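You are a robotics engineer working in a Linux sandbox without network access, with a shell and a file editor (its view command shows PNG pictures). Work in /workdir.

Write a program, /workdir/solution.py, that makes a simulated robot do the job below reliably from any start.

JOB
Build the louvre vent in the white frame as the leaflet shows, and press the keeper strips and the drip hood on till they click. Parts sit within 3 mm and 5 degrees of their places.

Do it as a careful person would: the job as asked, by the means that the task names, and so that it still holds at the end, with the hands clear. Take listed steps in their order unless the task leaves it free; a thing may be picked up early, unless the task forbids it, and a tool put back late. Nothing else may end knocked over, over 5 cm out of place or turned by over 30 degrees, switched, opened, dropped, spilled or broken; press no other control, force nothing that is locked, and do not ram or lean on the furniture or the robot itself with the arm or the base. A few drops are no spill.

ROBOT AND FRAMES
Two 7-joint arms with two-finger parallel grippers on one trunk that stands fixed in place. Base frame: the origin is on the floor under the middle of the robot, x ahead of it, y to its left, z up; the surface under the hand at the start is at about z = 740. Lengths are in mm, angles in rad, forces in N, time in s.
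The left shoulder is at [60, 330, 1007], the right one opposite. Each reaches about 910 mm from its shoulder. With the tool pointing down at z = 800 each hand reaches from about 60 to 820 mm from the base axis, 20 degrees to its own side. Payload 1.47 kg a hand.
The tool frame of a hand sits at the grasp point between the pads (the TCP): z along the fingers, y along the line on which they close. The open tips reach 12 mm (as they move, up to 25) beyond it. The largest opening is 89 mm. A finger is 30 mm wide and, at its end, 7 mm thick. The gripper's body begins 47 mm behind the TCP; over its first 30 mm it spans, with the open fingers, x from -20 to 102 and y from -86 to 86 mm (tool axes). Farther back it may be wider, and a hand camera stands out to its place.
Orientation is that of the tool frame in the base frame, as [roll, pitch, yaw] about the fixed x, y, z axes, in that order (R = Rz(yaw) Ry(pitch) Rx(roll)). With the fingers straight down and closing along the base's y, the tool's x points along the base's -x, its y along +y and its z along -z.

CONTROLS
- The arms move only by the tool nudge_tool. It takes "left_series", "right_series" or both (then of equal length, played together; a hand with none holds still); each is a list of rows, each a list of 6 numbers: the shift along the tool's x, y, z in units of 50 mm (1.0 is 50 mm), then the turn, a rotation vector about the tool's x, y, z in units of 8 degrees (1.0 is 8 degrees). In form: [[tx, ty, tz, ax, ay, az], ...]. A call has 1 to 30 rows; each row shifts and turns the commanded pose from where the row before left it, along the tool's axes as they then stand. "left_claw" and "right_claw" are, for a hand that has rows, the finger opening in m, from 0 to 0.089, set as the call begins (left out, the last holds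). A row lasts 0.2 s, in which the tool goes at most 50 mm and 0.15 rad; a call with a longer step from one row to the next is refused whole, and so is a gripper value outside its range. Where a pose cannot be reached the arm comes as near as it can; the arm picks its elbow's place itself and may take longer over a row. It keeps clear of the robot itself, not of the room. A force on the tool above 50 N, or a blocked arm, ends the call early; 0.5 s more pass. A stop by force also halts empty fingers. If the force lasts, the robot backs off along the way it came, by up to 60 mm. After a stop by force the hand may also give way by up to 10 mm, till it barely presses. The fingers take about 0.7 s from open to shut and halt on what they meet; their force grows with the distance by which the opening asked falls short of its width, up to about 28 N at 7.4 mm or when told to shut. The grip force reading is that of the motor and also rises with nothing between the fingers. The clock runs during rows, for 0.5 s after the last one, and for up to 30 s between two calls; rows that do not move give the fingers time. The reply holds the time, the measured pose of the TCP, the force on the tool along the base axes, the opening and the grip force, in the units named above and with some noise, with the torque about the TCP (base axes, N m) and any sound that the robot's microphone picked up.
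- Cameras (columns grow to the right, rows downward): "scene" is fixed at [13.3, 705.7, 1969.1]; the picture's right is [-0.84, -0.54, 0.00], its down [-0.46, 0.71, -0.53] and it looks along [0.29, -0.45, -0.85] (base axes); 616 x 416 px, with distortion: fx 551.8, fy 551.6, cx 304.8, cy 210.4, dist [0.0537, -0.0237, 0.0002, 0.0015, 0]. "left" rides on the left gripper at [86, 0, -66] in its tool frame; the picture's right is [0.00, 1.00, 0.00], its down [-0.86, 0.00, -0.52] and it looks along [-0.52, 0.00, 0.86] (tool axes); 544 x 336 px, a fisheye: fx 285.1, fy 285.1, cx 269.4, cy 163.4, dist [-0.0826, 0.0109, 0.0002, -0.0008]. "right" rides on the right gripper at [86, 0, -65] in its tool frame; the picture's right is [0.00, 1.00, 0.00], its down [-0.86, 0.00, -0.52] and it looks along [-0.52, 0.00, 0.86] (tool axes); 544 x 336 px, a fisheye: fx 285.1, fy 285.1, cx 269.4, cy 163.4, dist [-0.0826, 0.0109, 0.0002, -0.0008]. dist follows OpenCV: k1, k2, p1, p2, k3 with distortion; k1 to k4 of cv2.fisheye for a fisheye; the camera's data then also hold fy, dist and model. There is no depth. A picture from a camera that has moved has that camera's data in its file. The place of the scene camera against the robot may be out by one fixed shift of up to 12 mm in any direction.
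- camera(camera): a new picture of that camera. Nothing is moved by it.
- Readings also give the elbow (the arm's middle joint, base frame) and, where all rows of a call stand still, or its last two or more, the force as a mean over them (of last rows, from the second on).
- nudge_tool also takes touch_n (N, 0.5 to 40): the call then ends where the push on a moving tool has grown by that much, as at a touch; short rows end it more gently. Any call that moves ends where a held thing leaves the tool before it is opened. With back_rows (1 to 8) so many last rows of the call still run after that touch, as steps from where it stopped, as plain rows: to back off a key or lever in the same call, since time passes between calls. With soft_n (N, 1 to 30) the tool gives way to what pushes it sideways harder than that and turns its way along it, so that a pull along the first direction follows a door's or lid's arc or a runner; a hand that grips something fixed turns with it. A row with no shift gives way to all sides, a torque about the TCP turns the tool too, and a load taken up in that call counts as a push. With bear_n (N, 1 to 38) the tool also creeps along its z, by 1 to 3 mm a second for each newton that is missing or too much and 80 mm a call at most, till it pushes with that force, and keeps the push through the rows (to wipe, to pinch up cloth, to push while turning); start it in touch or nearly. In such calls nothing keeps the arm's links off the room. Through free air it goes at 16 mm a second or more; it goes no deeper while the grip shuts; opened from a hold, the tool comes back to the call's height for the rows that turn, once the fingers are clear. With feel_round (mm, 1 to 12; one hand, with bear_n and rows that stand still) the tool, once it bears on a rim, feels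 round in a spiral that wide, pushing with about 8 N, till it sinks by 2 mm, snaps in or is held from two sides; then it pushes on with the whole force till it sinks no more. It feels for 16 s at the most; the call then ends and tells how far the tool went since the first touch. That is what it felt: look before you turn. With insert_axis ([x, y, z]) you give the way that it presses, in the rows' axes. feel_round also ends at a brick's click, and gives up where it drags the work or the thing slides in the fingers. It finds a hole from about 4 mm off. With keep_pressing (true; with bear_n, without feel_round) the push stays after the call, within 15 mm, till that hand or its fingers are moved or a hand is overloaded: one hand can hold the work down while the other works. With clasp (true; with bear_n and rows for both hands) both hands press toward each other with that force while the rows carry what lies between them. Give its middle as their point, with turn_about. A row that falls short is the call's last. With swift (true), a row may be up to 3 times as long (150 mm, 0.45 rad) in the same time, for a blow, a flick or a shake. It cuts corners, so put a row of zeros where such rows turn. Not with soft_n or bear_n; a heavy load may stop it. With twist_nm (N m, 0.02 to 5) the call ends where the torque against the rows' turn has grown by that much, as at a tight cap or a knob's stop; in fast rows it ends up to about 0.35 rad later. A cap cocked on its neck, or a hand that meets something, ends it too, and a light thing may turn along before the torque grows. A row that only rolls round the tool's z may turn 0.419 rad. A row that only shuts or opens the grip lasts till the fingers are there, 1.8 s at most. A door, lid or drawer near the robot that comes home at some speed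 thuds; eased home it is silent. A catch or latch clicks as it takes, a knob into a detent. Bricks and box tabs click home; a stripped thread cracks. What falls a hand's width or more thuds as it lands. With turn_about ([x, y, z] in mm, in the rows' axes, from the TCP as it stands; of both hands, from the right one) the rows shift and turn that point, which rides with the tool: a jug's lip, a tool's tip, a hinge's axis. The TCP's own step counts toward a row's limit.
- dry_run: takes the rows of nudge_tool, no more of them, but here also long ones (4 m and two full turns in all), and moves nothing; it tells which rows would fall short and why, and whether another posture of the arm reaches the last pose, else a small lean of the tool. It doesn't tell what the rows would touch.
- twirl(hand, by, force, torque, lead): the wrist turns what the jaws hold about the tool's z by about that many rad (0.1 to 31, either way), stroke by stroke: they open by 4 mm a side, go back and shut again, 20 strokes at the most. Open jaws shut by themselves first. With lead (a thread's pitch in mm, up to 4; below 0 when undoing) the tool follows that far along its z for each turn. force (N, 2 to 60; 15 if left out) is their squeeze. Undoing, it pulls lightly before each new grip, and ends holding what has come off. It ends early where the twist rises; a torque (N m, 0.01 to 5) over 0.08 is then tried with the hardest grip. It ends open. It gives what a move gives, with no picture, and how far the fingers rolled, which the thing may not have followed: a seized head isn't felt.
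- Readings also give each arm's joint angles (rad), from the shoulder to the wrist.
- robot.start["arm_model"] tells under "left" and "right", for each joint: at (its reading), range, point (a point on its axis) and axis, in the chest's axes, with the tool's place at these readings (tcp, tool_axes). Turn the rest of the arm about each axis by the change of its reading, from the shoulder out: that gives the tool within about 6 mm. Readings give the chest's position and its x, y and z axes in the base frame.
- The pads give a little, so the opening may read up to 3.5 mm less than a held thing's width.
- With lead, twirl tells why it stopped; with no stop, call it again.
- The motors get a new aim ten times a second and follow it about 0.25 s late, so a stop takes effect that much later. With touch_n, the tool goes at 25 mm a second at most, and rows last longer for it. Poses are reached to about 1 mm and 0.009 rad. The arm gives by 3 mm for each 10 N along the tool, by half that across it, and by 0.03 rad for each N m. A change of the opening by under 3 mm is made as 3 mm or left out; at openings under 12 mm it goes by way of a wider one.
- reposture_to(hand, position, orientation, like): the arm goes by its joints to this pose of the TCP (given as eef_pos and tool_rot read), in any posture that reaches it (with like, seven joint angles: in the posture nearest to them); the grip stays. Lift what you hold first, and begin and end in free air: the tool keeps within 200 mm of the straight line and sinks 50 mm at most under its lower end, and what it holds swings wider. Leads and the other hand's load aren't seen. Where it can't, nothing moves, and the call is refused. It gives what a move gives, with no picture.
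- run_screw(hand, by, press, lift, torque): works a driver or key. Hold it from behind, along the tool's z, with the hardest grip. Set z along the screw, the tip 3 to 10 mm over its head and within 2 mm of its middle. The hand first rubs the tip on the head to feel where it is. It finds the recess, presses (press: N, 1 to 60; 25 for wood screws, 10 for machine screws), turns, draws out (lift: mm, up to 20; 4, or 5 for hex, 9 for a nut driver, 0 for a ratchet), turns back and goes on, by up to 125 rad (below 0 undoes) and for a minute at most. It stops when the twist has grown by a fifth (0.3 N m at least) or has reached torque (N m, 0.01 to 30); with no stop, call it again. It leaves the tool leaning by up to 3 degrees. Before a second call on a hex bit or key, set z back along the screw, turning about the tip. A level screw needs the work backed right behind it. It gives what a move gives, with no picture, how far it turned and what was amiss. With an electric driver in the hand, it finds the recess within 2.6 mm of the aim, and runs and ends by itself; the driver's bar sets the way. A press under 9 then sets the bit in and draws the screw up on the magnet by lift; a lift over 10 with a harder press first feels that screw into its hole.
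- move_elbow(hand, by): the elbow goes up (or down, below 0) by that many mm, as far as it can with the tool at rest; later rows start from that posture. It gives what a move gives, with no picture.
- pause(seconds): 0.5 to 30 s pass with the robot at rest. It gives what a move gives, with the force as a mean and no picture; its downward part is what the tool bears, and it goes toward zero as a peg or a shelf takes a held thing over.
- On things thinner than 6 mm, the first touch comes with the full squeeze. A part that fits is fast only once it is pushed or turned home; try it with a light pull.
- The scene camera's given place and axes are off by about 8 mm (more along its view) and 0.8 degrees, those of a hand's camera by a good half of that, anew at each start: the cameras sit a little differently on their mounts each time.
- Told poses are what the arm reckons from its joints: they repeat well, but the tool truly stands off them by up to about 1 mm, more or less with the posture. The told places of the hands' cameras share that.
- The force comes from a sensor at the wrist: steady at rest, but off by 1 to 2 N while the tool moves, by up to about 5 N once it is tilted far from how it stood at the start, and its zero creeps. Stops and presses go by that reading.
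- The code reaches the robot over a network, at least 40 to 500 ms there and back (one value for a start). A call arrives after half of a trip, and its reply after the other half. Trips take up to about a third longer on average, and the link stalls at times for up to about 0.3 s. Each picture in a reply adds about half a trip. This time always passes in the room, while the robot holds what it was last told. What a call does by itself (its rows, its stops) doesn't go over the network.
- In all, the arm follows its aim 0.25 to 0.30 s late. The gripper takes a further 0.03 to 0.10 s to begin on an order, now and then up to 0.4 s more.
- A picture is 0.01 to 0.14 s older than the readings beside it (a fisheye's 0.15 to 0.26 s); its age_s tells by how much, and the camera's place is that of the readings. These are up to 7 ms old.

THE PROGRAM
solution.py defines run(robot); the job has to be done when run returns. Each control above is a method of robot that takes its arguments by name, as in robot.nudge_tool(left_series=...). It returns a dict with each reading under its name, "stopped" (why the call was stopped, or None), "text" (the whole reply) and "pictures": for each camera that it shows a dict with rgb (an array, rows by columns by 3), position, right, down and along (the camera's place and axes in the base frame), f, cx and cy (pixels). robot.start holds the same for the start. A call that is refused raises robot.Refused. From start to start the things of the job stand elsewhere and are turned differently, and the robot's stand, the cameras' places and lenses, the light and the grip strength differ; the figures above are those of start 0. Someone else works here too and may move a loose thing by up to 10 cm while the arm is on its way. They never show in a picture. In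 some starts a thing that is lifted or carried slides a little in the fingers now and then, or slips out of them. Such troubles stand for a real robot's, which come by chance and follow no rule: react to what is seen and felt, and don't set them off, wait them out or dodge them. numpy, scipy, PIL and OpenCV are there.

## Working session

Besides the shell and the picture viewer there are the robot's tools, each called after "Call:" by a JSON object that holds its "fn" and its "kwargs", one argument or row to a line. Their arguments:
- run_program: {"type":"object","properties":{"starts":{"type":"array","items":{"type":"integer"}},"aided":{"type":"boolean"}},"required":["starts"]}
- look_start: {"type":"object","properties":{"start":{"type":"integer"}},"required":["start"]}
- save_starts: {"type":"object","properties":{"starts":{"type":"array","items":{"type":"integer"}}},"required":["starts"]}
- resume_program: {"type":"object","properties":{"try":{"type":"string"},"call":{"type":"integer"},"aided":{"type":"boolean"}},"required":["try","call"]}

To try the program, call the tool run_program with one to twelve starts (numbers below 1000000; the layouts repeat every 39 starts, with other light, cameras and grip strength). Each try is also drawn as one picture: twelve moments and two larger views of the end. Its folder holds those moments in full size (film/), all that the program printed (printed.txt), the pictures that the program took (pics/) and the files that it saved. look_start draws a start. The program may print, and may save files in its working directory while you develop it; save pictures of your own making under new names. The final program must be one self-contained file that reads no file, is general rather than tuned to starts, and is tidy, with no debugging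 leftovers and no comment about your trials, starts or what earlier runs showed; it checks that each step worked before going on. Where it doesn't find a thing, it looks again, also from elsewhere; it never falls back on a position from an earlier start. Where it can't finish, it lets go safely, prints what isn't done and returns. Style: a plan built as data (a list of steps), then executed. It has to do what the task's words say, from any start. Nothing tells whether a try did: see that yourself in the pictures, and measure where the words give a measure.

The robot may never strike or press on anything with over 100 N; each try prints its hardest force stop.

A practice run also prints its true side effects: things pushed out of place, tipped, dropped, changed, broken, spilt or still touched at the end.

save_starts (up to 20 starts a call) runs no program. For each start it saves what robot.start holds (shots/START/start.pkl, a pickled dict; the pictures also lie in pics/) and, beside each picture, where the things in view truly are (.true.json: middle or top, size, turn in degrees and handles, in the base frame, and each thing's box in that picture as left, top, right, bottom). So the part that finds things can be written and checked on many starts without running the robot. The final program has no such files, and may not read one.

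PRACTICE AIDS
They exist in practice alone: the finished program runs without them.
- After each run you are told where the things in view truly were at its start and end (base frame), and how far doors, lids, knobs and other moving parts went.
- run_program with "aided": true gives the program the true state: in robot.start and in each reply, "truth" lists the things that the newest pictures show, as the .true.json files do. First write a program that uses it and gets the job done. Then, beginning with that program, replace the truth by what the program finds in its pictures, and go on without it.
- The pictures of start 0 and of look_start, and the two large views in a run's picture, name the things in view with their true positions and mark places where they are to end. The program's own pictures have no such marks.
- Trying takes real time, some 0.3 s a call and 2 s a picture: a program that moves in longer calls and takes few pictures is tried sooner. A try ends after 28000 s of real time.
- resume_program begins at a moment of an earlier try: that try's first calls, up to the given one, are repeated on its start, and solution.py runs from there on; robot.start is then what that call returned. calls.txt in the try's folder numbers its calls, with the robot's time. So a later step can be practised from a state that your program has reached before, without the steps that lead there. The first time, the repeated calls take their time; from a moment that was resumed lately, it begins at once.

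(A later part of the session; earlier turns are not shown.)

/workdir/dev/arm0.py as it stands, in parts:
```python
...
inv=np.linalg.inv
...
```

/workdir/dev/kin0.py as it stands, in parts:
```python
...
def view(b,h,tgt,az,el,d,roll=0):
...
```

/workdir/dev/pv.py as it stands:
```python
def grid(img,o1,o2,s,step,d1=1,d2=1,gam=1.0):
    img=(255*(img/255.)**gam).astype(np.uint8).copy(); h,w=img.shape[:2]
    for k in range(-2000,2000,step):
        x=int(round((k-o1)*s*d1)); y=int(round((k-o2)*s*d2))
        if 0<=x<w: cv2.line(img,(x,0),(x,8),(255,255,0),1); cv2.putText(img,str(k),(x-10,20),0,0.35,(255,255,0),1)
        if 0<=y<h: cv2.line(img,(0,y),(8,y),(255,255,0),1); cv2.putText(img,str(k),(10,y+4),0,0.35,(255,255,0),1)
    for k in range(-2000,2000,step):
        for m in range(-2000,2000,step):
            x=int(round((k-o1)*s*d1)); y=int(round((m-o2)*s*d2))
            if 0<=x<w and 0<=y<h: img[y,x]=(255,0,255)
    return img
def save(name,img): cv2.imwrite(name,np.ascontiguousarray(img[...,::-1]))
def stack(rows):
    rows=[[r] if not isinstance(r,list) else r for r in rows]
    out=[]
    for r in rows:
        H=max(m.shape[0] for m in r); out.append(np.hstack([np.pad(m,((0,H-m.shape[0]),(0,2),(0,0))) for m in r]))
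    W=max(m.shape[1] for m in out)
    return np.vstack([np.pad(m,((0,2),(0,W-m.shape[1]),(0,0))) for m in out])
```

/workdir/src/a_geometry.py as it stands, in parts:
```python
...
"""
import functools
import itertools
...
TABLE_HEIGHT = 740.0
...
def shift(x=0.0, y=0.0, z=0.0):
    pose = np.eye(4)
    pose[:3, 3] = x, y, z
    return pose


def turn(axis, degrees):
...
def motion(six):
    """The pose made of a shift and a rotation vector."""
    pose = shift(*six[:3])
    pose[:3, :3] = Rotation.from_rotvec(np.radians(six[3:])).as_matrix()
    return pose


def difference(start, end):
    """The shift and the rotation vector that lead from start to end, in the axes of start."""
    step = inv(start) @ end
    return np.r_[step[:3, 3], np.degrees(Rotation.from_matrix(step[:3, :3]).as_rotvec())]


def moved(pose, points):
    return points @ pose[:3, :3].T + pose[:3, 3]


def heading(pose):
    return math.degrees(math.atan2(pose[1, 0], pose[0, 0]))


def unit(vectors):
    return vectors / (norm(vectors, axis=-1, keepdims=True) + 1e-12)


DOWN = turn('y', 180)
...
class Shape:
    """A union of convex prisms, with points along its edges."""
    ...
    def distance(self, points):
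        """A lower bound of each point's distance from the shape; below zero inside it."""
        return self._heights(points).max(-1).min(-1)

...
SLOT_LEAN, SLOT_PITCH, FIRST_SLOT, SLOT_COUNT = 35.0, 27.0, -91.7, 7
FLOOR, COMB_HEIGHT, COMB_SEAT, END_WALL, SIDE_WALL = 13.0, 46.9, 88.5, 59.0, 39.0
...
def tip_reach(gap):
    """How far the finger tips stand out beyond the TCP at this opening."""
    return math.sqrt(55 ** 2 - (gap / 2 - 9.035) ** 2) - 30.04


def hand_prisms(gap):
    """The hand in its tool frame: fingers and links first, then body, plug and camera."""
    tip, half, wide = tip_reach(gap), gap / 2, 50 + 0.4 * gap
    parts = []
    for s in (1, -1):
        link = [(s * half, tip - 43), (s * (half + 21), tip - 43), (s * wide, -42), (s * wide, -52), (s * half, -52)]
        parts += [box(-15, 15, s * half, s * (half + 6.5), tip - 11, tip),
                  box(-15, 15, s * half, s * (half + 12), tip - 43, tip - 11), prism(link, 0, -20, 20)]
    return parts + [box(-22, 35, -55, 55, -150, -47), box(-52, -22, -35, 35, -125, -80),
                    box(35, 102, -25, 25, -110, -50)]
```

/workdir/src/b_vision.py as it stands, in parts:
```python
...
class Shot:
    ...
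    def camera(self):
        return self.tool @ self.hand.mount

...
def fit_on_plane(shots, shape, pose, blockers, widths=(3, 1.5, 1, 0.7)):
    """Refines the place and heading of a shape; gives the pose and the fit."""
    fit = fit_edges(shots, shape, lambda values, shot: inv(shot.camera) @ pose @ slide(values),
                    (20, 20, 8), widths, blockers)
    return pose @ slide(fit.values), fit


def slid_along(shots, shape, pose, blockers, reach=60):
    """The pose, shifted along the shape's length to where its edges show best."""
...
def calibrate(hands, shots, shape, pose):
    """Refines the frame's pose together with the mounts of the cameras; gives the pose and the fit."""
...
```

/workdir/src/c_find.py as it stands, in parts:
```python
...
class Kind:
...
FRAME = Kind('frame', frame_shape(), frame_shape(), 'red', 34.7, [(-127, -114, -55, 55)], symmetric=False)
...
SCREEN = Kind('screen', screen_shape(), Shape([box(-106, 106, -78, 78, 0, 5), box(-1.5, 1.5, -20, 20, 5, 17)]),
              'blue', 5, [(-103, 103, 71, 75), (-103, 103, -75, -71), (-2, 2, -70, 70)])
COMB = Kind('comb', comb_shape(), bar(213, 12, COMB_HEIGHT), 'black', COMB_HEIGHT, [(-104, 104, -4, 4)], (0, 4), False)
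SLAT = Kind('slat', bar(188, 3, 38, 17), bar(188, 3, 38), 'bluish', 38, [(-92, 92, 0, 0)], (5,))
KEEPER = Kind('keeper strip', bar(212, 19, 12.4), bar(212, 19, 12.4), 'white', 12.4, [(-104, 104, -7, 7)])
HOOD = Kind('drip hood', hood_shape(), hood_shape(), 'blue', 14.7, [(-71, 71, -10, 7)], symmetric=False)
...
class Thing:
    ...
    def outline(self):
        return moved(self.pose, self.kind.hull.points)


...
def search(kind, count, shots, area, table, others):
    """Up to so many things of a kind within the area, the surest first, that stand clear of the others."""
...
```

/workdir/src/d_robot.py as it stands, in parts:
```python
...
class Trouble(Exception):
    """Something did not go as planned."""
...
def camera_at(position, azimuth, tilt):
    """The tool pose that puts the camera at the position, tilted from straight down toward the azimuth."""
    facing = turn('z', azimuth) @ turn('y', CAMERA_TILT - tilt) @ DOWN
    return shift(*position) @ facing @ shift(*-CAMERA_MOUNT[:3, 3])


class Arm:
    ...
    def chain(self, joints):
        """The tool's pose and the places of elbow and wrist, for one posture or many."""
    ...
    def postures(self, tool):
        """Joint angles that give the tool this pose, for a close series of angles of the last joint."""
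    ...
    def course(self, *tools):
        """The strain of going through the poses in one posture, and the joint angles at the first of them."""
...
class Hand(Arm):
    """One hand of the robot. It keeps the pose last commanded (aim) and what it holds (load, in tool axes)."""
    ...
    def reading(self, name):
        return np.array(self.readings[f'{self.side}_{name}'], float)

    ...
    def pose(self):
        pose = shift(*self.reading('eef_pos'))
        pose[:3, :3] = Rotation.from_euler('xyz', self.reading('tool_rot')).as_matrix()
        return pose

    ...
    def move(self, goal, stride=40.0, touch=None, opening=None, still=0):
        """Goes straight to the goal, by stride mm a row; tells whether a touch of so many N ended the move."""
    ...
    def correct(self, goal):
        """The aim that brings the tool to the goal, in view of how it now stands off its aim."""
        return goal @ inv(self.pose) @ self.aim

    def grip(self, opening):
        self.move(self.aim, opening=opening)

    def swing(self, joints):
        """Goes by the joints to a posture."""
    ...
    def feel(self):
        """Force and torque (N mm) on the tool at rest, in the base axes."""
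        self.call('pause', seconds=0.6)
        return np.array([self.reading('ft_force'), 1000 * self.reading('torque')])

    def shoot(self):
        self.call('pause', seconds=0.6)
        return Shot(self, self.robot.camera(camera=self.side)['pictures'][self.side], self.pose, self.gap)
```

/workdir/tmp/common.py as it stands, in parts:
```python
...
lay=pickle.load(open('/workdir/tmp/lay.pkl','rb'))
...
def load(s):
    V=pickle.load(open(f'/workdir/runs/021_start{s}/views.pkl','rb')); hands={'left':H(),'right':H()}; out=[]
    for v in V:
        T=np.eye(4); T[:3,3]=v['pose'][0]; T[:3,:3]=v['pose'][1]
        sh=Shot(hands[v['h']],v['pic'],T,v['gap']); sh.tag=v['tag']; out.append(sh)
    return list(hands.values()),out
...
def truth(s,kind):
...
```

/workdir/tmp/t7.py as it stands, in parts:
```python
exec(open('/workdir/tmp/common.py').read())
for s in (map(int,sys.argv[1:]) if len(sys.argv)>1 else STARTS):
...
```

```bash
cd /workdir && cat > src/e_plan.py <<'EOF'


# ---------------------------------------------------------------- grasps and the plan

@functools.cache
def hand_shape(gap):
    return Shape(hand_prisms(gap), 6)


def clearance(shape, pose, things):
    """How near a shape at this pose comes to the nearest of the things, up to 60 mm."""
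    points, least = moved(pose, shape.points), 60.0
    for thing in things:
        local, hull = moved(inv(thing.pose), points), thing.kind.hull
        near = ((local > hull.low - least) & (local < hull.high + least)).all(1)
        if near.any():
            least = min(least, hull.distance(local[near]).min(), shape.distance(moved(inv(pose), thing.outline())).min())
    return least


@dataclass(eq=False)
class Grasp:
    tool: np.ndarray      # in the part's axes
    width: float
    opening: float
    closing: float
    cost: float


def pinches(width, opening, tips, offsets, pitches, yaws=(0, 180), closing=0):
    """Grasps across a part, with the lowest corner of the fingers at one of the heights in tips.

    Offsets shift the hand along the part and pitches lean it, both toward its camera.
    The first of each series is the one preferred.
    """
    for tip, offset, pitch, yaw in itertools.product(tips, offsets, pitches, yaws):
        tool = turn('z', yaw) @ shift(-offset, 0, tip + 15 * abs(math.sin(math.radians(pitch)))) \
            @ turn('y', -pitch) @ shift(z=tip_reach(width)) @ DOWN
        cost = 0.3 * abs(tip - tips[0]) + 0.03 * abs(offset - offsets[0]) + 0.06 * abs(pitch - pitches[0])
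        yield Grasp(tool, width, opening, closing, cost)


def hood_grasps():
    """The lip slopes, so the fingers either lean against that slope or reach down to its edge with a corner."""
    for offset, yaw in itertools.product((0, 25, -25), (0, 180)):
        tool = shift(offset, -5, 7.2) @ turn('x', 25) @ turn('z', yaw) @ shift(z=tip_reach(17)) @ DOWN
        yield Grasp(tool, 16.5, 23, 12, 0.03 * abs(offset))
    for grasp in pinches(24.8, 31, (-1.5,), (0, 25, -25), (-45,), closing=22):
        grasp.cost += 1
        yield grasp


GRASPS = {
    SCREEN: [*pinches(3.5, 20, (6.5,), (0,), (0, -15, 15, -30), (90, 270))],
    COMB: [*pinches(12, 24, (30,), (27, 0, -27, 54, -54), (0, -15, 15, -30, -45))],
    SLAT: [*pinches(3, 14, (20, 24), (12, 0, -20), (0, -15, 15, -30))],
    KEEPER: [*pinches(19, 27, (4, 7, 1.5), (23, 0, -23, 50, -50), (0, -15, 15, -30, -45))],
    HOOD: [*hood_grasps()],
}


@dataclass
class Step:
    task: str
    kind: Kind
    seat: np.ndarray      # where the part belongs, in the frame's axes
    way: tuple            # heights over the seat: start of the way in, places to feel if it runs free, its end
    push: float = 0       # with so many N a part that clicks is pushed while it is held
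    presses: tuple = ()   # points of the part that the finger tips then press on


def slot(k):
    """The seat of the slat in slot k, counted from the red block."""
    mouth = shift(FIRST_SLOT + k * SLOT_PITCH, 0, FLOOR + COMB_HEIGHT)
    return mouth @ turn('y', -SLOT_LEAN) @ turn('z', 90) @ shift(z=-44)


SIDES = (('left', 1), ('right', -1))
SLAT_WAYS = {0: (54, 24), 1: (54, 38, 13)}  # by the near wall there is no room to lead a slat all the way
PLAN = [
    Step('lay the insect screen into the frame', SCREEN, shift(z=FLOOR), (56, 42, 0)),
    *[Step(f'stand a comb along the {side} wall', COMB, shift(0, s * (COMB_SEAT - 0.7), FLOOR), (56, 42, 22, 0))
      for side, s in SIDES],
    *[Step(f'slide in slat {SLOT_COUNT - k} from the far end', SLAT, slot(k), SLAT_WAYS.get(k, (54, 13, 4)))
      for k in reversed(range(SLOT_COUNT))],
    *[Step(f'press a keeper strip onto the {side} comb', KEEPER, shift(0, s * COMB_SEAT, 56.7), (16, 0), 20,
           ((0, 0, 12.4), (70, 0, 12.4), (-70, 0, 12.4))) for side, s in SIDES],
    Step('press the drip hood onto the far wall', HOOD, shift(116.1, 0, 48) @ turn('z', -90), (22, 0), 0,
         ((0, -7.5, 14.7), (45, -7.5, 14.7), (-45, -7.5, 14.7))),
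]
EOF
cat > src/f_bench.py <<'EOF'


# ---------------------------------------------------------------- getting about and looking

AIR = 105  # hands travel so high over the table
RACKS = {kind: Kind('rack', shape, shape, '', 0, []) for kind, shape in ((SLAT, bar(124, 30, 20)), (COMB, bar(180, 52, 18)))}


class Bench:
    """The two hands and what they know of the table."""

    def __init__(self, robot):
        readings = dict(robot.start)
        self.hands = [Hand(robot, side, readings) for side in ('right', 'left')]
        self.table, self.frame = TABLE_HEIGHT, None
        self.fixed, self.loose, self.racks = [], [], []

    def things(self, but=None):
        return [thing for thing in self.fixed + self.loose if thing is not but]

    @staticmethod
    def bodies(gap, load, tool):
        return [(hand_shape(round(gap)), tool)] + ([(load.kind.hull, tool @ load.pose)] if load else [])

    def height(self, gap, load, tool):
        """How far the lowest point of a hand and its load is over the table."""
        return min(moved(pose, shape.points)[:, 2].min() for shape, pose in self.bodies(gap, load, tool)) - self.table

    def raised(self, gap, load, tool):
        return shift(z=max(0, AIR - self.height(gap, load, tool))) @ tool

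    def is_free(self, hand, postures):
        """Whether arm, hand and load stay in free air in all of these postures."""
        for tool, elbow, wrist in zip(*hand.chain(postures)):
            links = np.vstack([np.linspace(elbow, wrist, 5), np.linspace(wrist, (tool @ shift(z=-150))[:3, 3], 3)])
            if self.height(hand.gap, hand.load, tool) < AIR - 22 or links[:, 2].min() < self.table + 140:
                return False
            if any(thing.distance(links).min() < 70 for thing in self.fixed):
                return False
            if any(clearance(*body, self.fixed) < 10 for body in self.bodies(hand.gap, hand.load, tool)):
                return False
        return True

    def routes(self, hand, start, end):
        """Yields the straight swing, then detours that pass higher and nearer to the shoulder."""
        yield [start, end]
        middle = (start + end) / 2
        tool = hand.chain(middle)[0]
        inward = unit((hand.shoulder - tool[:3, 3]) * [1, 1, 0])
        for up, back in ((60, 0), (60, 80), (140, 80), (140, 170), (220, 220)):
            options = hand.postures(shift(*inward * back) @ shift(z=up) @ self.raised(hand.gap, hand.load, tool))
            if len(options):
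                yield [start, options[norm(options - middle, axis=1).argmin()], end]
        yield [start, hand.rest, end]

    def travel(self, hand, joints):
        """Lifts the hand into free air and swings it to a posture, the other hand being parked."""
        if joints is not hand.rest:
            for other in self.hands:
                if other is not hand:
                    self.park(other)
        lifted = self.raised(hand.gap, hand.load, hand.aim)
        if lifted[2, 3] > hand.aim[2, 3] + 5:
            hand.move(lifted, stride=25)
        for route in self.routes(hand, hand.reading('joint angles'), joints):
            if self.is_free(hand, np.vstack([np.linspace(a, b, 16)[1:] for a, b in zip(route, route[1:])])):
                try:
                    for posture in route[1:]:
                        hand.swing(posture)
                    return
                except hand.robot.Refused:
                    continue
        raise Trouble(f'the {hand.side} hand finds no free way')

    def park(self, hand):
        if abs(hand.reading('joint angles') - hand.rest).max() > 0.2:
            self.travel(hand, hand.rest)

    def viewpoints(self, hand, point, distance, tilts):
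        """Strain, posture and tool pose for the ways in which the hand's camera can look at a point."""
        for azimuth, tilt in itertools.product(range(-180, 180, 30), tilts):
            back = (turn('z', azimuth) @ turn('y', -tilt))[:3, 2]
            tool = camera_at(point + distance * back, azimuth, tilt + 6)
            strain, joints = hand.course(tool)
            if strain < 6 and self.height(hand.gap, None, tool) > AIR and self.is_free(hand, joints[None]):
                yield strain, joints, tool

    def look(self, point, count=1, distance=280, tilts=(5, 20, 35), hands=None):
        """Pictures of a point from up to so many sides, taken by the hand that gets there more easily."""
        choices = [(hand, list(self.viewpoints(hand, point, distance, tilts))) for hand in hands or self.hands]
        hand, views = max(choices, key=lambda choice: sum(1 / (1 + view[0]) for view in choice[1]))
        chosen = []
        while views and len(chosen) < count:
            scores = [min([norm(difference(tool, other)[3:]) for _, _, other in chosen], default=0) / 20 - strain
                      for strain, _, tool in views]
            chosen.append(views.pop(np.argmax(scores)))
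        return self.pictures(hand, sorted([joints for _, joints, _ in chosen], key=lambda joints: joints[6]))

    def pictures(self, hand, postures):
        shots = []
        for joints in postures:
            with contextlib.suppress(Trouble):
                self.travel(hand, joints)
                if hand.gap < WIDE_OPEN - 5:
                    hand.grip(WIDE_OPEN)
                shots.append(hand.shoot())
        return shots

    def sweep(self, x, tilt):
        """Pictures from high up, in a row across the table."""
        shots = []
        for hand in self.hands:
            tools = [camera_at((x, y * hand.outward, 1140), azimuth * hand.outward, tilt)
                     for y, azimuth in ((410, -20), (140, 0))]
            shots += self.pictures(hand, [joints for _, joints in map(hand.course, tools) if joints is not None])
        return shots

    def find_frame(self):
        """Finds frame and leaflet, and calibrates both cameras on the frame; gives the pictures."""
        shots = []
        for x, tilt in ((430, 12), (520, 25), (350, 20)):
            shots += self.sweep(x, tilt)
            for frame in search(FRAME, 1, shots, (300, 850, -350, 400), self.table, [])[:1]:
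                self.fixed = [frame] + search(LEAFLET, 1, shots, (550, 1100, -500, 600), self.table, [frame])[:1]
                for hand in self.hands:
                    shots += self.look(frame.pose[:3, 3] + [0, 0, 30], 6, 290, (5, 20, 35, 50), [hand])
                frame.pose, fit = calibrate(self.hands, shots, FRAME.shape, frame.pose)
                if fit.support > 0.6:
                    self.frame, self.table = frame, frame.pose[2, 3]
                    for hand in self.hands:
                        hand.calibrated = True
                    return shots
                for hand in self.hands:
                    hand.mount = CAMERA_MOUNT
        raise Trouble('the frame is not to be found')

    def scan(self, count=1, distance=330):
        """Pictures of the table all round the frame."""
        spots = ((-40, -300), (250, -300), (250, 0), (250, 300), (-40, 280), (-130, 0))
        return [shot for x, y in spots for shot in self.look(self.frame.pose[:3, 3] + [x, y, 0], count, distance)]

    def table_area(self):
        return self.frame.pose[0, 3] - 215, 1080, -640, 700

    def survey(self, kinds):
        """Finds the frame, the leaflet and so many parts of each kind."""
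        shots = self.find_frame() + self.scan()
        self.fixed[1:] = search(LEAFLET, 1, shots, self.table_area(), self.table, [self.frame])[:1]
        for kind, count in kinds.items():
            self.loose += search(kind, count, shots, self.table_area(), self.table, self.things())[:count]
        self.racks = [Thing(RACKS[part.kind], part.pose @ shift(z=self.table - part.pose[2, 3]))
                      for part in self.loose if part.pose[2, 3] > self.table + 2]

    def find_again(self, kind, last_seen):
        """Looks for a part round the place where it was last seen, then all over the table."""
        if last_seen is not None:
            x, y = last_seen[:2]
            yield from search(kind, 1, self.look(last_seen, 3), (x - 230, x + 230, y - 230, y + 230),
                              self.table, self.things())[:1]
        yield from search(kind, 2, self.scan(2, 300), self.table_area(), self.table, self.things())[:2]
EOF
sed -i 's/^import functools$/import contextlib\nimport functools/' src/a_geometry.py
```

```text
(no output)
```

```bash
cd /workdir && cat > src/g_job.py <<'EOF'


# ---------------------------------------------------------------- building

@dataclass
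class Carry:
    hand: Hand
    grasp: Grasp
    flip: np.ndarray      # a symmetric part may go in end for end
    spot: np.ndarray      # where it is set down to be taken anew, or None if it goes to its seat


class Builder(Bench):
    """Picks the parts up and builds them in."""

    def __init__(self, robot):
        super().__init__(robot)
        self.in_hand, self.last_seen = None, None

    def station(self, hand, grasp, part, poses):
        """The cost of holding the part in a series of poses, and the posture in free air over the first."""
        tools = [pose @ grasp.tool for pose in poses]
        above = self.raised(grasp.opening, Thing(part.kind, inv(grasp.tool)), tools[0])
        strain, joints = hand.course(above, *tools)
        if strain > 8 or self.height(grasp.opening, None, tools[-1]) < -3:
            return math.inf, None
        room = clearance(hand_shape(grasp.opening), tools[-1], self.things(part) + self.racks)
        return (strain + max(0, 3 - room), joints) if room > 0.3 else (math.inf, None)

    def holds(self, part, poses):
        """The cost of each hand and grasp that can hold the part in these poses."""
        costs = {(hand, grasp): grasp.cost + self.station(hand, grasp, part, poses)[0]
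                 for hand in self.hands for grasp in GRASPS[part.kind]}
        return {hold: cost for hold, cost in costs.items() if cost < math.inf}

    def way_in(self, step, flip, frame):
        return [frame @ step.seat @ flip @ shift(z=height) for height in step.way]

    def free_spots(self, part):
        for x, y, angle in itertools.product(range(-90, 211, 60), (-330, -260, -190, 190, 260, 330), range(0, 360, 30)):
            pose = self.frame.pose @ shift(x, y) @ turn('z', angle)
            if clearance(part.kind.hull, pose, self.things(part) + self.racks) > 40:
                yield pose

    def plan_carry(self, part, step):
        """Chooses hand and grasp; if none serves at both ends, the part first goes to a handier spot."""
        picks = self.holds(part, [part.pose])
        flips = [turn('z', angle) for angle in ((0, 180) if part.kind.symmetric else (0,))]
        options = [(cost + self.station(*hold, part, self.way_in(step, flip, self.frame.pose)[::len(step.way) - 1])[0],
                    Carry(*hold, flip, None)) for hold, cost in picks.items() for flip in flips]
        if all(cost == math.inf for cost, _ in options):
            ends = self.holds(part, self.way_in(step, flips[0], self.frame.pose))
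            firsts, seconds = (sorted(holds, key=holds.get)[:4] for holds in (picks, ends))
            for spot in self.free_spots(part):
                onward = min((ends[hold] + self.station(*hold, part, [spot])[0] for hold in seconds), default=math.inf)
                if onward < math.inf:
                    options += [(onward + picks[hold] + self.station(*hold, part, [spot])[0], Carry(*hold, None, spot))
                                for hold in firsts]
        cost, carry = min(options, key=lambda option: option[0], default=(math.inf, None))
        if cost == math.inf:
            raise Trouble(f'the {part.kind.name} cannot be reached')
        return carry

    def look_over(self, part, carry):
        """Brings the hand over the part and takes a picture with the part in the middle."""
        hand = carry.hand
        joints = self.station(hand, carry.grasp, part, [part.pose])[1]
        above = hand.chain(joints)[0]
        ray, eye = (above @ hand.mount @ turn('x', -3))[:3, 2:].T
        top = moved(part.pose, np.array([0, 0, part.kind.level]))
        centred = hand.course(shift(*top - eye - ray * (top - eye)[2] / ray[2]) @ above, above)[1]
        self.travel(hand, joints if centred is None or not self.is_free(hand, centred[None]) else centred)
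        hand.grip(WIDE_OPEN)
        return hand.shoot()

    def confirm(self, part, shot):
        """Corrects the part's pose from a close picture; tells whether it is there at all."""
        shape, others = part.kind.shape, self.things(part)
        pose, _ = fit_on_plane([shot], shape, part.pose, others, (5, 3, 1.5))
        part.pose, fit = fit_on_plane([shot], shape, slid_along([shot], shape, pose, others), others, (2, 1, 0.7))
        return fit.support > 0.45

    def candidates(self, kind):
        """Yields the known parts of a kind, the surest first, then those that a new search turns up."""
        yield from sorted([part for part in self.loose if part.kind is kind], key=lambda part: -part.merit)[:1]
        for part in self.find_again(kind, self.last_seen):
            self.loose.append(part)
            yield part

    def approach(self, step):
        """Ends with a hand over a part that has just been seen in its place; gives the part and the carry."""
        for part in self.candidates(step.kind):
            for _ in range(4):
                carry, before = self.plan_carry(part, step), part.pose
                if not self.confirm(part, self.look_over(part, carry)):
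                    break
                change = difference(before, part.pose)
                if norm(change) < 6 and self.station(carry.hand, carry.grasp, part, [part.pose])[0] < math.inf:
                    return part, carry
            self.loose.remove(part)
            self.last_seen = part.pose[:3, 3]
        raise Trouble(f'no {step.kind.name} is to be found')

    @staticmethod
    def descend(hand, goal, stride=5.0):
        """Moves to the goal unless something is in the way; gives the distance that is left."""
        free = hand.feel()[0]
        for _ in range(4):
            if not hand.move(goal, stride, touch=4) or norm(hand.feel()[0] - free) > 2.5:
                break
        return norm(difference(hand.pose, goal)[:3])

    @staticmethod
    def check_grip(hand, grasp):
        if not (max(1.2, grasp.width - 3.5) < hand.gap < grasp.width + 2.5 and hand.reading('grip_force') > 6):
            raise Trouble('the part is not in the fingers')

    def pick_up(self, part, hand, grasp):
        tool, load = part.pose @ grasp.tool, Thing(part.kind, inv(grasp.tool))
        above = self.raised(grasp.opening, load, tool)
        hand.move(self.raised(grasp.opening, None, tool), opening=grasp.opening, still=3)
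        if self.descend(hand, tool) > 4:
            raise Trouble(f'something keeps the hand from the {part.kind.name}')
        hand.grip(grasp.closing)
        hand.load, self.in_hand = load, (part, hand, grasp)
        self.loose.remove(part)
        self.check_grip(hand, grasp)
        hand.move(shift(z=25) @ tool, stride=8)
        hand.move(above, stride=20)
        self.check_grip(hand, grasp)

    def release(self, hand, grasp):
        hand.grip(grasp.opening)
        hand.load, self.in_hand = None, None

    def set_down(self, spot):
        part, hand, grasp = self.in_hand
        joints = self.station(hand, grasp, part, [spot])[1]
        if joints is None:
            raise Trouble(f'there is no room to set the {part.kind.name} down')
        self.travel(hand, joints)
        self.check_grip(hand, grasp)
        self.descend(hand, spot @ shift(z=-1) @ inv(hand.load.pose), 3)
        self.release(hand, grasp)
        part.pose, part.merit = spot, 2.0
        self.loose.append(part)

    def measure(self, hand):
        """From one picture: how the load sits in the hand, and the frame's pose as this hand has it here."""
        shot, load = hand.shoot(), hand.load
        spread = (3, 1.5, 3, 5, 2, 0.5) if load.kind is HOOD else (3, 0.3, 3, 0.4, 2.5, 0.4)
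        trials = [(start, fit_edges([shot], load.kind.shape, lambda values, _: inv(hand.mount) @ motion(values) @ start,
                                    spread, (6, 4, 2, 1, 0.7)))
                  for start in (shift(z=slid) @ load.pose for slid in (0, 4, 8))]
        start, fit = max(trials, key=lambda trial: trial[1].support)
        load.pose = motion(fit.values) @ start
        blockers = self.things(self.frame) + [Thing(load.kind, shot.tool @ load.pose)]
        fit = fit_edges([shot], FRAME.shape, lambda values, _: inv(shot.camera) @ self.frame.pose @ motion(values),
                        (0.7, 0.7, 0.5, 0.02, 0.02, 0.15), (2, 1, 0.7), blockers)
        return self.frame.pose @ motion(fit.values)

    def lead_in(self, hand, way, push):
        """Leads the load along its way. Gives None if it got in, else the torque about its cross axis."""
        tools = [pose @ inv(hand.load.pose) for pose in way]
        hand.move(tools[0], stride=10, still=2)
        aims = [hand.correct(tool) for tool in tools]
        hand.move(aims[0])
        free, clicks = hand.feel(), hand.clicks
        for aim in aims[1:]:
            left = self.descend(hand, aim, 2.5)
            torque = (hand.feel() - free)[1] @ way[0][:3, 1]
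            if left > 3.5 or (abs(torque) > 150 and aim is not aims[-1]):
                return torque
        if push:
            hand.move(shift(z=-12) @ aims[-1], stride=1.5, touch=push)
            if hand.clicks == clicks:
                return torque
        return None

    def build_in(self, step, flip):
        part, hand, grasp = self.in_hand
        self.travel(hand, self.station(hand, grasp, part, self.way_in(step, flip, self.frame.pose))[1])
        above, along = hand.aim, 0.0
        for across in (0, 0, 0.8, -0.8, 1.6, -1.6):
            self.check_grip(hand, grasp)
            way = [pose @ shift(along, across) for pose in self.way_in(step, flip, self.measure(hand))]
            torque = self.lead_in(hand, way, step.push)
            if torque is None:
                break
            along += 0.7 * np.sign(torque) * (abs(torque) > 100)
            hand.move(way[0] @ inv(hand.load.pose), stride=5)
            hand.move(above, stride=10)
        else:
            raise Trouble(f'the {part.kind.name} does not go in')
        self.release(hand, grasp)
        hand.move(way[-1] @ shift(z=35) @ inv(way[-1]) @ hand.aim, stride=8)
        part.pose = way[-1] @ shift(z=-step.way[-1])
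        return part

    @staticmethod
    def press(hand, point):
        """Presses down on a point with the lowest edge of the shut fingers."""
        corners = moved(hand.aim, hand_shape(0).points)
        onto = shift(*point - corners[corners[:, 2] < corners[:, 2].min() + 0.5].mean(0)) @ hand.aim
        hand.move(shift(z=20) @ onto, opening=0, still=3)
        hand.move(shift(z=-18) @ onto, stride=1.5, touch=28)
        hand.move(shift(z=20) @ onto, stride=10)

    def inspect(self, part):
        shots = self.look(moved(part.pose, np.array([0, 0, part.kind.level])), 1, 230, (5, 20))
        return shots

    def attempt(self, step):
        for _ in range(3):
            part, carry = self.approach(step)
            self.pick_up(part, carry.hand, carry.grasp)
            if carry.spot is None:
                break
            self.set_down(carry.spot)
        else:
            raise Trouble(f'the {part.kind.name} cannot be brought to the frame')
        clicks = carry.hand.clicks
        self.build_in(step, carry.flip)
        for point in step.presses:
            self.press(carry.hand, moved(part.pose, np.array(point)))
        self.fixed.append(part)
        self.inspect(part)
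        if step.presses and carry.hand.clicks == clicks:
            raise Trouble(f'the {part.kind.name} did not click')

    def let_go(self):
        """Puts back what a hand still holds, or notes where it was lost."""
        if self.in_hand is not None:
            part, hand, grasp = self.in_hand
            try:
                self.check_grip(hand, grasp)
                self.set_down(part.pose)
            except Trouble:
                self.last_seen = np.r_[hand.pose[:2, 3], self.table]
                self.release(hand, grasp)

    def carry_out(self, step):
        for attempts_left in reversed(range(4)):
            try:
                return self.attempt(step)
            except Trouble:
                self.let_go()
                if not attempts_left:
                    raise


def run(robot):
    builder, steps = Builder(robot), list(PLAN)
    try:
        builder.survey({kind: sum(step.kind is kind for step in steps) for kind in (SCREEN, COMB, KEEPER, HOOD, SLAT)})
        while steps:
            builder.carry_out(steps[0])
            steps.pop(0)
        print('The louvre vent is built.')
    except (Trouble, robot.Refused) as trouble:
        print(f'Stopped: {trouble}. Not done: ' + '; '.join(step.task for step in steps))
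    for hand in builder.hands:
        with contextlib.suppress(Trouble, robot.Refused):
            builder.park(hand)
EOF
cat > dev/dbg.py <<'EOF'


# ---- debugging suffix
import pickle, time, traceback
np.set_printoptions(precision=2, suppress=True, linewidth=200)
LOG = open('log.txt', 'w', buffering=1); REC = []; CTX = {'tag': '', 'n': 0, 'b': None}
def log(*a): print('%3d' % CTX['n'], *a, file=LOG)
def wrap(owner, name, after=None, before=None):
    raw = owner.__dict__[name] if isinstance(owner, type) else owner[name]
    static = isinstance(raw, staticmethod); f = raw.__func__ if static else raw
    def g(*a, **k):
        old = CTX['tag']; CTX['tag'] = name if name not in ('call', 'shoot', 'feel', 'move') else old
        if before: before(*a, **k)
        t = time.process_time()
        try: r = f(*a, **k)
        except Trouble as e:
            if not getattr(e, 'seen', 0): log('   TROUBLE in', name, e); e.seen = 1
            raise
        finally: CTX['tag'] = old
        CTX['dt'] = time.process_time() - t
        if after: after(r, *a, **k)
        return r
    if isinstance(owner, type): setattr(owner, name, staticmethod(g) if static else g)
    else: owner[name] = g
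def P(p): return '(%.1f %.1f %.1f|%.1f)' % (*p[:3, 3], heading(p))
def _call(r, h, control, **k):
    CTX['n'] += 1
    for l in h.readings['text'].split('\n'):
        if 'heard' in l: log('   ', l, 'F', h.reading('ft_force'))
    if r and "row's line" not in r: log('    STOP', r)
wrap(Hand, 'call', _call)
def _shoot(s, h):
    CTX['n'] += 1; b = CTX['b']
    REC.append(dict(side=h.side, tool=s.tool, gap=h.gap, mount=h.mount, cal=h.calibrated, tag=CTX['tag'], n=CTX['n'],
                    pic=dict(rgb=s.rgb.astype(np.uint8), f=s.focal[0], fy=s.focal[1], cx=s.centre[0], cy=s.centre[1], dist=list(s.lens[3::-1])),
                    load=h.load and (h.load.kind.name, h.load.pose), fixed=[(t.kind.name, t.pose) for t in b.fixed], loose=[(t.kind.name, t.pose) for t in b.loose], focus=CTX.get('focus')))
wrap(Hand, 'shoot', _shoot)
_fit = fit_edges
def fit_edges(*a, **k):
    r = _fit(*a, **k); CTX['fits'] = (CTX.get('fits', []) + [r])[-12:]; return r
def focus(part): CTX['focus'] = (part.kind.name, part.pose)
wrap(Builder, '__init__', lambda r, b, robot: CTX.update(b=b))
wrap(globals(), 'calibrate', lambda r, *a: log('calibrate', P(r[0]), 'sup %.2f' % r[1].support, r[1].values))
wrap(globals(), 'search', lambda r, kind, n, shots, *a: log('search', kind.name, len(shots), '%.1fs' % CTX['dt'], ' '.join('%.2f%s' % (t.merit, P(t.pose)) for t in r[:n + 1])))
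wrap(Builder, 'attempt', None, lambda b, step: log('==', step.task, 't', b.hands[0].readings['time_s']))
def G(g):
    z = g.tool[:3, 2]; return 'grasp(%.0f %.0f %.0f|lean %.0f %.0f|yaw %.0f)' % (*g.tool[:3, 3], math.degrees(math.asin(-z[0])), math.degrees(math.asin(-z[1])), heading(g.tool))
wrap(Builder, 'plan_carry', lambda c, b, part, step: log(' plan', P(part.pose), c.hand.side, G(c.grasp), 'RELAY ' + P(c.spot) if c.spot is not None else '', '%.1fs' % CTX['dt']))
wrap(Builder, 'look_over', None, lambda b, part, c: focus(part))
wrap(Builder, 'confirm', lambda r, b, part, s: log(' confirm', r, difference(CTX['focus'][1], part.pose)[[0, 1, 5]], 'sup %.2f' % CTX['fits'][-1].support, CTX['fits'][-1].count))
wrap(Builder, 'pick_up', lambda r, b, part, h, g: log(' picked gap', h.gap, 'grip', h.reading('grip_force')))
wrap(Builder, 'measure', lambda r, b, h: log(' measure load', difference(inv(b.in_hand[2].tool), h.load.pose), 'sup %.2f' % max(f.support for f in CTX['fits'][-4:-1]), CTX['fits'][-2].count, 'frame', CTX['fits'][-1].values[[0, 1, 2, 5]], 'sup %.2f' % CTX['fits'][-1].support, 'gap', h.gap))
def _feel(r, h):
    CTX['feels'] = (CTX.get('feels', []) + [r])[-8:]
    if CTX['tag'] == 'lead_in':
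        if CTX.get('free') is None: CTX['free'] = r; return
        ax = CTX['way'][0][:3, :3]; d = (r - CTX['free']) @ ax
        log('   at', difference(CTX['way'][-1], h.pose @ h.load.pose)[:3], 'F', d[0], 'M', d[1].round())
wrap(Hand, 'feel', _feel)
wrap(Builder, 'lead_in', lambda r, b, h, way, push: log(' lead_in ->', r, difference(way[-1], h.pose @ h.load.pose)[:3], 'F', h.reading('ft_force')), lambda b, h, way, push: CTX.update(free=None, way=way))
wrap(Builder, 'descend')
wrap(Builder, 'inspect', None, lambda b, part: focus(part))
def _move(r, h, goal, stride=40, touch=None, **k):
    if CTX['tag'] == 'press' and touch: log(' press', r, 'z %.1f' % (h.pose[2, 3] - goal[2, 3] - 18), 'F', h.reading('ft_force'))
wrap(Hand, 'move', _move); wrap(Builder, 'press')
for _n in ('set_down', 'let_go', 'build_in', 'approach'): wrap(Builder, _n)
_routes = Bench.routes
def routes(self, hand, start, end):
    for i, r in enumerate(_routes(self, hand, start, end)):
        if i: log('    detour', i)
        yield r
Bench.routes = routes
_run = run
def run(robot):
    t = time.time()
    try: _run(robot)
    except Exception: traceback.print_exc(file=LOG); raise
    finally:
        log('end: cpu %.0f wall %.0f' % (time.process_time(), time.time() - t)); pickle.dump(REC, open('rec.pkl', 'wb'))
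EOF
cat > mk.sh <<'EOF'
#!/bin/bash
cd /workdir; cat src/*.py > solution.py; for f in "$@"; do cat dev/$f.py >> solution.py; done; python3 -m py_compile solution.py && wc -l solution.py
EOF
chmod +x mk.sh; sed -i '/found\[-1\].info/d' src/c_find.py; ./mk.sh dbg; df -h /workdir | tail -1; du -sh runs
```

```text
1291 solution.py
/dev/vda        252G  2.1G   80G   3% /
533M	runs
```

```bash
cd /workdir && cat > tmp/p1.py <<'EOF'
exec(open('/workdir/tmp/common.py').read().replace('[abc]_','[a-g]_'))
class R:
    start=pickle.load(open('/workdir/shots/0/start.pkl','rb')) if os.path.exists('/workdir/shots/0/start.pkl') else None
def G(g):
    z = g.tool[:3, 2]; return '(%.0f,%.0f|%.0f,%.0f)' % (g.tool[0, 3], g.tool[2,3], math.degrees(math.asin(-z[0])), math.degrees(math.asin(-z[1])))
for s in (map(int,sys.argv[1:]) if len(sys.argv)>1 else range(39)):
    b=Builder(R); F=truth(s,FRAME)[0]; b.frame=Thing(FRAME,F); b.fixed=[b.frame]
    L=[t for t in lay[s] if t['name']=='leaflet']
    if L: b.fixed.append(Thing(LEAFLET,shift(*L[0]['centre'][:2],740)@turn('z',L[0]['yaw'])@shift(0,-96.5)))
    for k in (SCREEN,COMB,KEEPER,HOOD,SLAT): b.loose+=[Thing(k,p) for p in truth(s,k)]
    b.racks=[Thing(RACKS[p.kind],p.pose@shift(z=740-p.pose[2,3])) for p in b.loose if p.pose[2,3]>742]
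    out=[]; t=time.time()
    for st in PLAN:
        part=[p for p in b.loose if p.kind is st.kind][0]; o=st.kind.name[0]
        try:
            for i in range(3):
                c=b.plan_carry(part,st); o+=c.hand.side[0].upper()+G(c.grasp)
                if c.spot is None: break
                part.pose=c.spot; o+='>'
        except Trouble as e: o+=' FAIL'
        b.loose.remove(part); part.pose=F@st.seat; b.fixed.append(part)
        if st.kind is not SLAT or st.way[1]!=13 or '|0,0' not in o.replace('-0','0') or '>' in o: out.append(o.replace('-0,','0,').replace('-0)','0)'))
    print(s,'%.0fs'%(time.time()-t),' '.join(out),flush=True)
EOF
export OMP_NUM_THREADS=1 OPENBLAS_NUM_THREADS=1; ls shots | head -3; timeout 500 python3 tmp/p1.py 0 1 7 32 38
```

```text
0
1
10
0 9s sR(0,31|0,0) cL(27,55|0,0) cR(27,55|0,0) sL(6,47|-15,0) sL(6,47|-15,0) sL(12,44|0,0) s FAIL kL(-23,29|0,0) kL(50,29|0,0) dR(0,30|0,-25)
1 8s sR(0,31|0,0) cL(27,55|0,0) cL(-27,55|0,0) sL(6,47|-15,0) sL(-6,47|15,0) s FAIL kL(-23,29|0,0) kL(-29,32|-15,0) dR(-25,30|0,-25)
7 7s sR(0,31|0,0) cR(-27,55|0,0) cR(27,55|0,0) sL(-12,44|0,0) s FAIL kL(23,29|0,0) kL(35,33|30,0) dR(18,27|45,0)
32 6s sR(0,35|0,30) cL(-27,55|0,0) cL(-27,55|0,0) sL(12,44|0,0) s FAIL kL(-29,32|-15,0) kL(-62,33|-30,0) d FAIL
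38 7s sR(0,34|0,15) cL(-33,58|-15,0) cR(-27,55|0,0) sL(-12,44|0,0) s FAIL kL(17,32|-15,0) k FAIL d FAIL
```

```bash
cd /workdir && cat > tmp/p2.py <<'EOF'
src=open('/workdir/tmp/p1.py').read()
exec(src.split('for s in (map')[0])
def setup(s):
    b=Builder(R); F=truth(s,FRAME)[0]; b.frame=Thing(FRAME,F); b.fixed=[b.frame]
    L=[t for t in lay[s] if t['name']=='leaflet']
    if L: b.fixed.append(Thing(LEAFLET,shift(*L[0]['centre'][:2],740)@turn('z',L[0]['yaw'])@shift(0,-96.5)))
    for k in (SCREEN,COMB,KEEPER,HOOD,SLAT): b.loose+=[Thing(k,p) for p in truth(s,k)]
    b.racks=[Thing(RACKS[p.kind],p.pose@shift(z=740-p.pose[2,3])) for p in b.loose if p.pose[2,3]>742]
    return b,F
if __name__=='__main__' and len(sys.argv)==1:
  b,F=setup(1)
  for k in (0,1,2):
    for tip in (20,24):
        g=list(pinches(3,12,(tip,),(12,),(0,)))[0]
        print(k,tip,[ (h,round(float(clearance(hand_shape(12),F@slot(k)@shift(z=h)@g.tool,b.fixed)),1)) for h in (0,4,8,13,22,24,26,28)])
  for s in (32,38):
    b,F=setup(s); hood=[p for p in b.loose if p.kind is HOOD][0]; b.loose=[hood]
    print(s,'picks',[(h.side,G(g),round(c,1)) for (h,g),c in b.holds(hood,[hood.pose]).items()])
    print(s,'ends',[(h.side,G(g),round(c,1)) for (h,g),c in b.holds(hood,b.way_in(PLAN[-1],np.eye(4),F)).items()])
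    for g in GRASPS[HOOD][:2]:
        for h in b.hands: print(h.side,G(g),h.course(F@PLAN[-1].seat@g.tool))
EOF
python3 tmp/p2.py
```

```text
0 20 [(0, -4.9), (4, -4.9), (8, -4.9), (13, -4.9), (22, -1.3), (24, 0.6), (26, 0.6), (28, 0.6)]
0 24 [(0, -4.9), (4, -4.9), (8, -4.9), (13, -4.5), (22, 0.6), (24, 0.6), (26, 0.6), (28, 0.6)]
1 20 [(0, 1.5), (4, 4.3), (8, 7.2), (13, 11.3), (22, 13.6), (24, 12.4), (26, 14.0), (28, 13.8)]
1 24 [(0, 4.3), (4, 7.2), (8, 10.5), (13, 12.8), (22, 14.0), (24, 13.8), (26, 12.6), (28, 13.6)]
2 20 [(0, 3.9), (4, 7.0), (8, 9.9), (13, 13.4), (22, 19.5), (24, 20.6), (26, 21.9), (28, 23.6)]
2 24 [(0, 7.0), (4, 9.9), (8, 12.6), (13, 16.1), (22, 21.9), (24, 23.6), (26, 25.2), (28, 26.8)]
32 picks []
32 ends [('left', '(0,30|-0,-25)', np.float64(0.1)), ('left', '(0,30|0,-25)', np.float64(0.1)), ('left', '(25,30|-0,-25)', np.float64(0.8)), ('left', '(25,30|0,-25)', np.float64(0.8)), ('left', '(-25,30|-0,-25)', np.float64(0.8)), ('left', '(-25,30|0,-25)', np.float64(0.8))]
right (0,30|-0,-25) (inf, None)
left (0,30|-0,-25) (np.float64(0.06418187960475949), array([ 0.34,  0.82, -0.07,  1.44, -0.16,  0.47,  2.  ]))
right (0,30|0,-25) (inf, None)
left (0,30|0,-25) (np.float64(0.06424000662609812), array([ 0.34,  0.82, -0.07,  1.44, -0.17,  0.47, -1.14]))
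38 picks [('right', '(18,27|45,-0)', np.float64(4.6)), ('right', '(-18,27|-45,0)', np.float64(3.5)), ('right', '(-7,27|45,-0)', np.float64(4.3)), ('right', '(7,27|-45,0)', np.float64(3.6)), ('right', '(-43,27|-45,0)', np.float64(5.3))]
38 ends [('right', '(0,30|-0,-25)', np.float64(2.7)), ('right', '(0,30|0,-25)', np.float64(2.7)), ('right', '(25,30|-0,-25)', np.float64(2.0)), ('right', '(25,30|0,-25)', np.float64(2.0)), ('left', '(0,30|-0,-25)', np.float64(0.3)), ('left', '(0,30|0,-25)', np.float64(0.3)), ('left', '(25,30|-0,-25)', np.float64(1.4)), ('left', '(25,30|0,-25)', np.float64(1.4)), ('left', '(-25,30|-0,-25)', np.float64(0.9)), ('left', '(-25,30|0,-25)', np.float64(0.9))]
right (0,30|-0,-25) (np.float64(2.479834054565772), array([ 0.6 ,  1.15, -0.18,  0.84, -0.09,  0.79, -0.96]))
left (0,30|-0,-25) (np.float64(0.30944258092450455), array([ 0.51,  0.96, -0.13,  1.18, -0.15,  0.62,  2.13]))
right (0,30|0,-25) (np.float64(2.4801431731802457), array([ 0.6 ,  1.15, -0.18,  0.84, -0.09,  0.79,  2.18]))
left (0,30|0,-25) (np.float64(0.3093131379178369), array([ 0.51,  0.96, -0.12,  1.18, -0.15,  0.62, -1.01]))
```

```bash
cd /workdir && python3 - <<'EOF'
import re
def sub(f,a,b):
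    s=open(f).read(); assert a in s,(f,a); open(f,'w').write(s.replace(a,b))
sub('src/a_geometry.py',"tip - 11, tip),","tip - 7, tip),")
sub('src/a_geometry.py',"tip - 43, tip - 11)","tip - 43, tip - 7)")
sub('src/e_plan.py',"pinches(3, 14,","pinches(3, 12,")
sub('src/e_plan.py',"SLAT_WAYS = {0: (54, 24), 1: (54, 38, 13)}  # by the near wall there is no room to lead a slat all the way\n","")
sub('src/e_plan.py',"SLAT_WAYS.get(k, (54, 13, 4))","(54, 13, 4) if k else (54, 25.5)")
sub('src/e_plan.py',"(0, 25, -25), (-45,), closing","(0, 25, -25, 50, -50), (-45, -55), closing")
sub('src/g_job.py',"""            firsts, seconds = (sorted(holds, key=holds.get)[:4] for holds in (picks, ends))
""","""            firsts, seconds = handiest(picks), handiest(ends)
""")
sub('src/g_job.py',"""class Builder(Bench):""","""def handiest(costs):
    \"\"\"Of the holds whose costs are given, the three cheapest of each hand.\"\"\"
    ranked = sorted(costs, key=lambda hold: (hold[0].side, costs[hold]))
    return [hold for _, holds in itertools.groupby(ranked, lambda hold: hold[0]) for hold in list(holds)[:3]]


class Builder(Bench):""")
EOF
export OMP_NUM_THREADS=1 OPENBLAS_NUM_THREADS=1; timeout 500 python3 tmp/p1.py 1 32 38; ./mk.sh dbg
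```

```text
1 7s sR(0,31|0,0) cL(27,55|0,0) cL(-27,55|0,0) sL(6,47|-15,0) sL(12,48|0,0) kL(-23,29|0,0) kL(-29,32|-15,0) dR(-25,30|0,-25)
32 5s sR(0,35|0,30) cL(-27,55|0,0) cL(-27,55|0,0) sL(12,48|0,0) kL(-29,32|-15,0) kL(-62,33|-30,0) d FAIL
38 6s sR(0,34|0,15) cL(-33,58|-15,0) cR(-27,55|0,0) sL(-12,48|0,0) kL(17,32|-15,0) k FAIL dR(-18,27|-45,0)>R(25,30|0,-25)
1296 solution.py
```

Call:
{"fn": "run_program", "kwargs": {
  "starts": [1]
}}

```text
start 1: the program ran to its end; ended at 1428 s after 860 calls; force stops 0; side effects: none; picture: runs/022_start1/film.png
truly, at the start (base frame, mm): insect screen middle [520.0, -265.0, 748.0], turned 67.0 degrees; black slat comb middle [531.0, -26.0, 767.0], turned -90.0 degrees; black slat comb middle [531.0, -78.0, 767.0], turned -90.0 degrees; louvre slat middle [431.0, 405.0, 764.0], turned -90.0 degrees; louvre slat middle [461.0, 405.0, 764.0], turned -90.0 degrees; louvre slat middle [491.0, 405.0, 764.0], turned -90.0 degrees; louvre slat middle [521.0, 405.0, 764.0], turned -90.0 degrees; louvre slat middle [551.0, 405.0, 764.0], turned -90.0 degrees; louvre slat middle [581.0, 405.0, 764.0], turned -90.0 degrees; louvre slat middle [611.0, 405.0, 764.0], turned -90.0 degrees; white keeper strip middle [660.0, 409.0, 746.0], turned 6.0 degrees; white keeper strip middle [767.0, 430.0, 746.0], turned -23.0 degrees; drip hood middle [746.0, -222.0, 747.0], turned 14.0 degrees; label middle [579.0, 665.0, 815.0], turned -90.0 degrees
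truly, at the end (base frame, mm): insect screen middle [567.0, 135.0, 761.0], turned 90.0 degrees; black slat comb middle [566.0, 223.0, 777.0], turned -90.0 degrees; black slat comb middle [566.0, 47.0, 777.0], turned -90.0 degrees; louvre slat middle [431.0, 405.0, 764.0], turned -90.0 degrees; louvre slat middle [461.0, 405.0, 764.0], turned -90.0 degrees; louvre slat middle [645.0, 120.0, 785.0], turned 86.0 degrees; louvre slat middle [521.0, 405.0, 764.0], turned -90.0 degrees; louvre slat middle [596.0, 134.0, 779.0], turned -90.0 degrees; louvre slat middle [581.0, 405.0, 764.0], turned -90.0 degrees; louvre slat middle [623.0, 134.0, 779.0], turned 90.0 degrees; white keeper strip middle [660.0, 409.0, 746.0], turned 6.0 degrees; white keeper strip middle [767.0, 430.0, 746.0], turned -23.0 degrees; drip hood middle [746.0, -222.0, 747.0], turned 14.0 degrees; label middle [579.0, 665.0, 815.0], turned -90.0 degrees
truly, parts that move: mailer right inner wall turns from 90 (shut) to 0 (open) degrees: 0 at the start, 0 to 0 on the way, 0 at the end
Stopped: the left hand finds no free way. Not done: slide in slat 4 from the far end; slide in slat 5 from the far end; slide in slat 6 from the far end; slide in slat 7 from the far end; press a keeper strip onto the left comb; press a keeper strip onto the right comb; press the drip hood onto the far wall
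```

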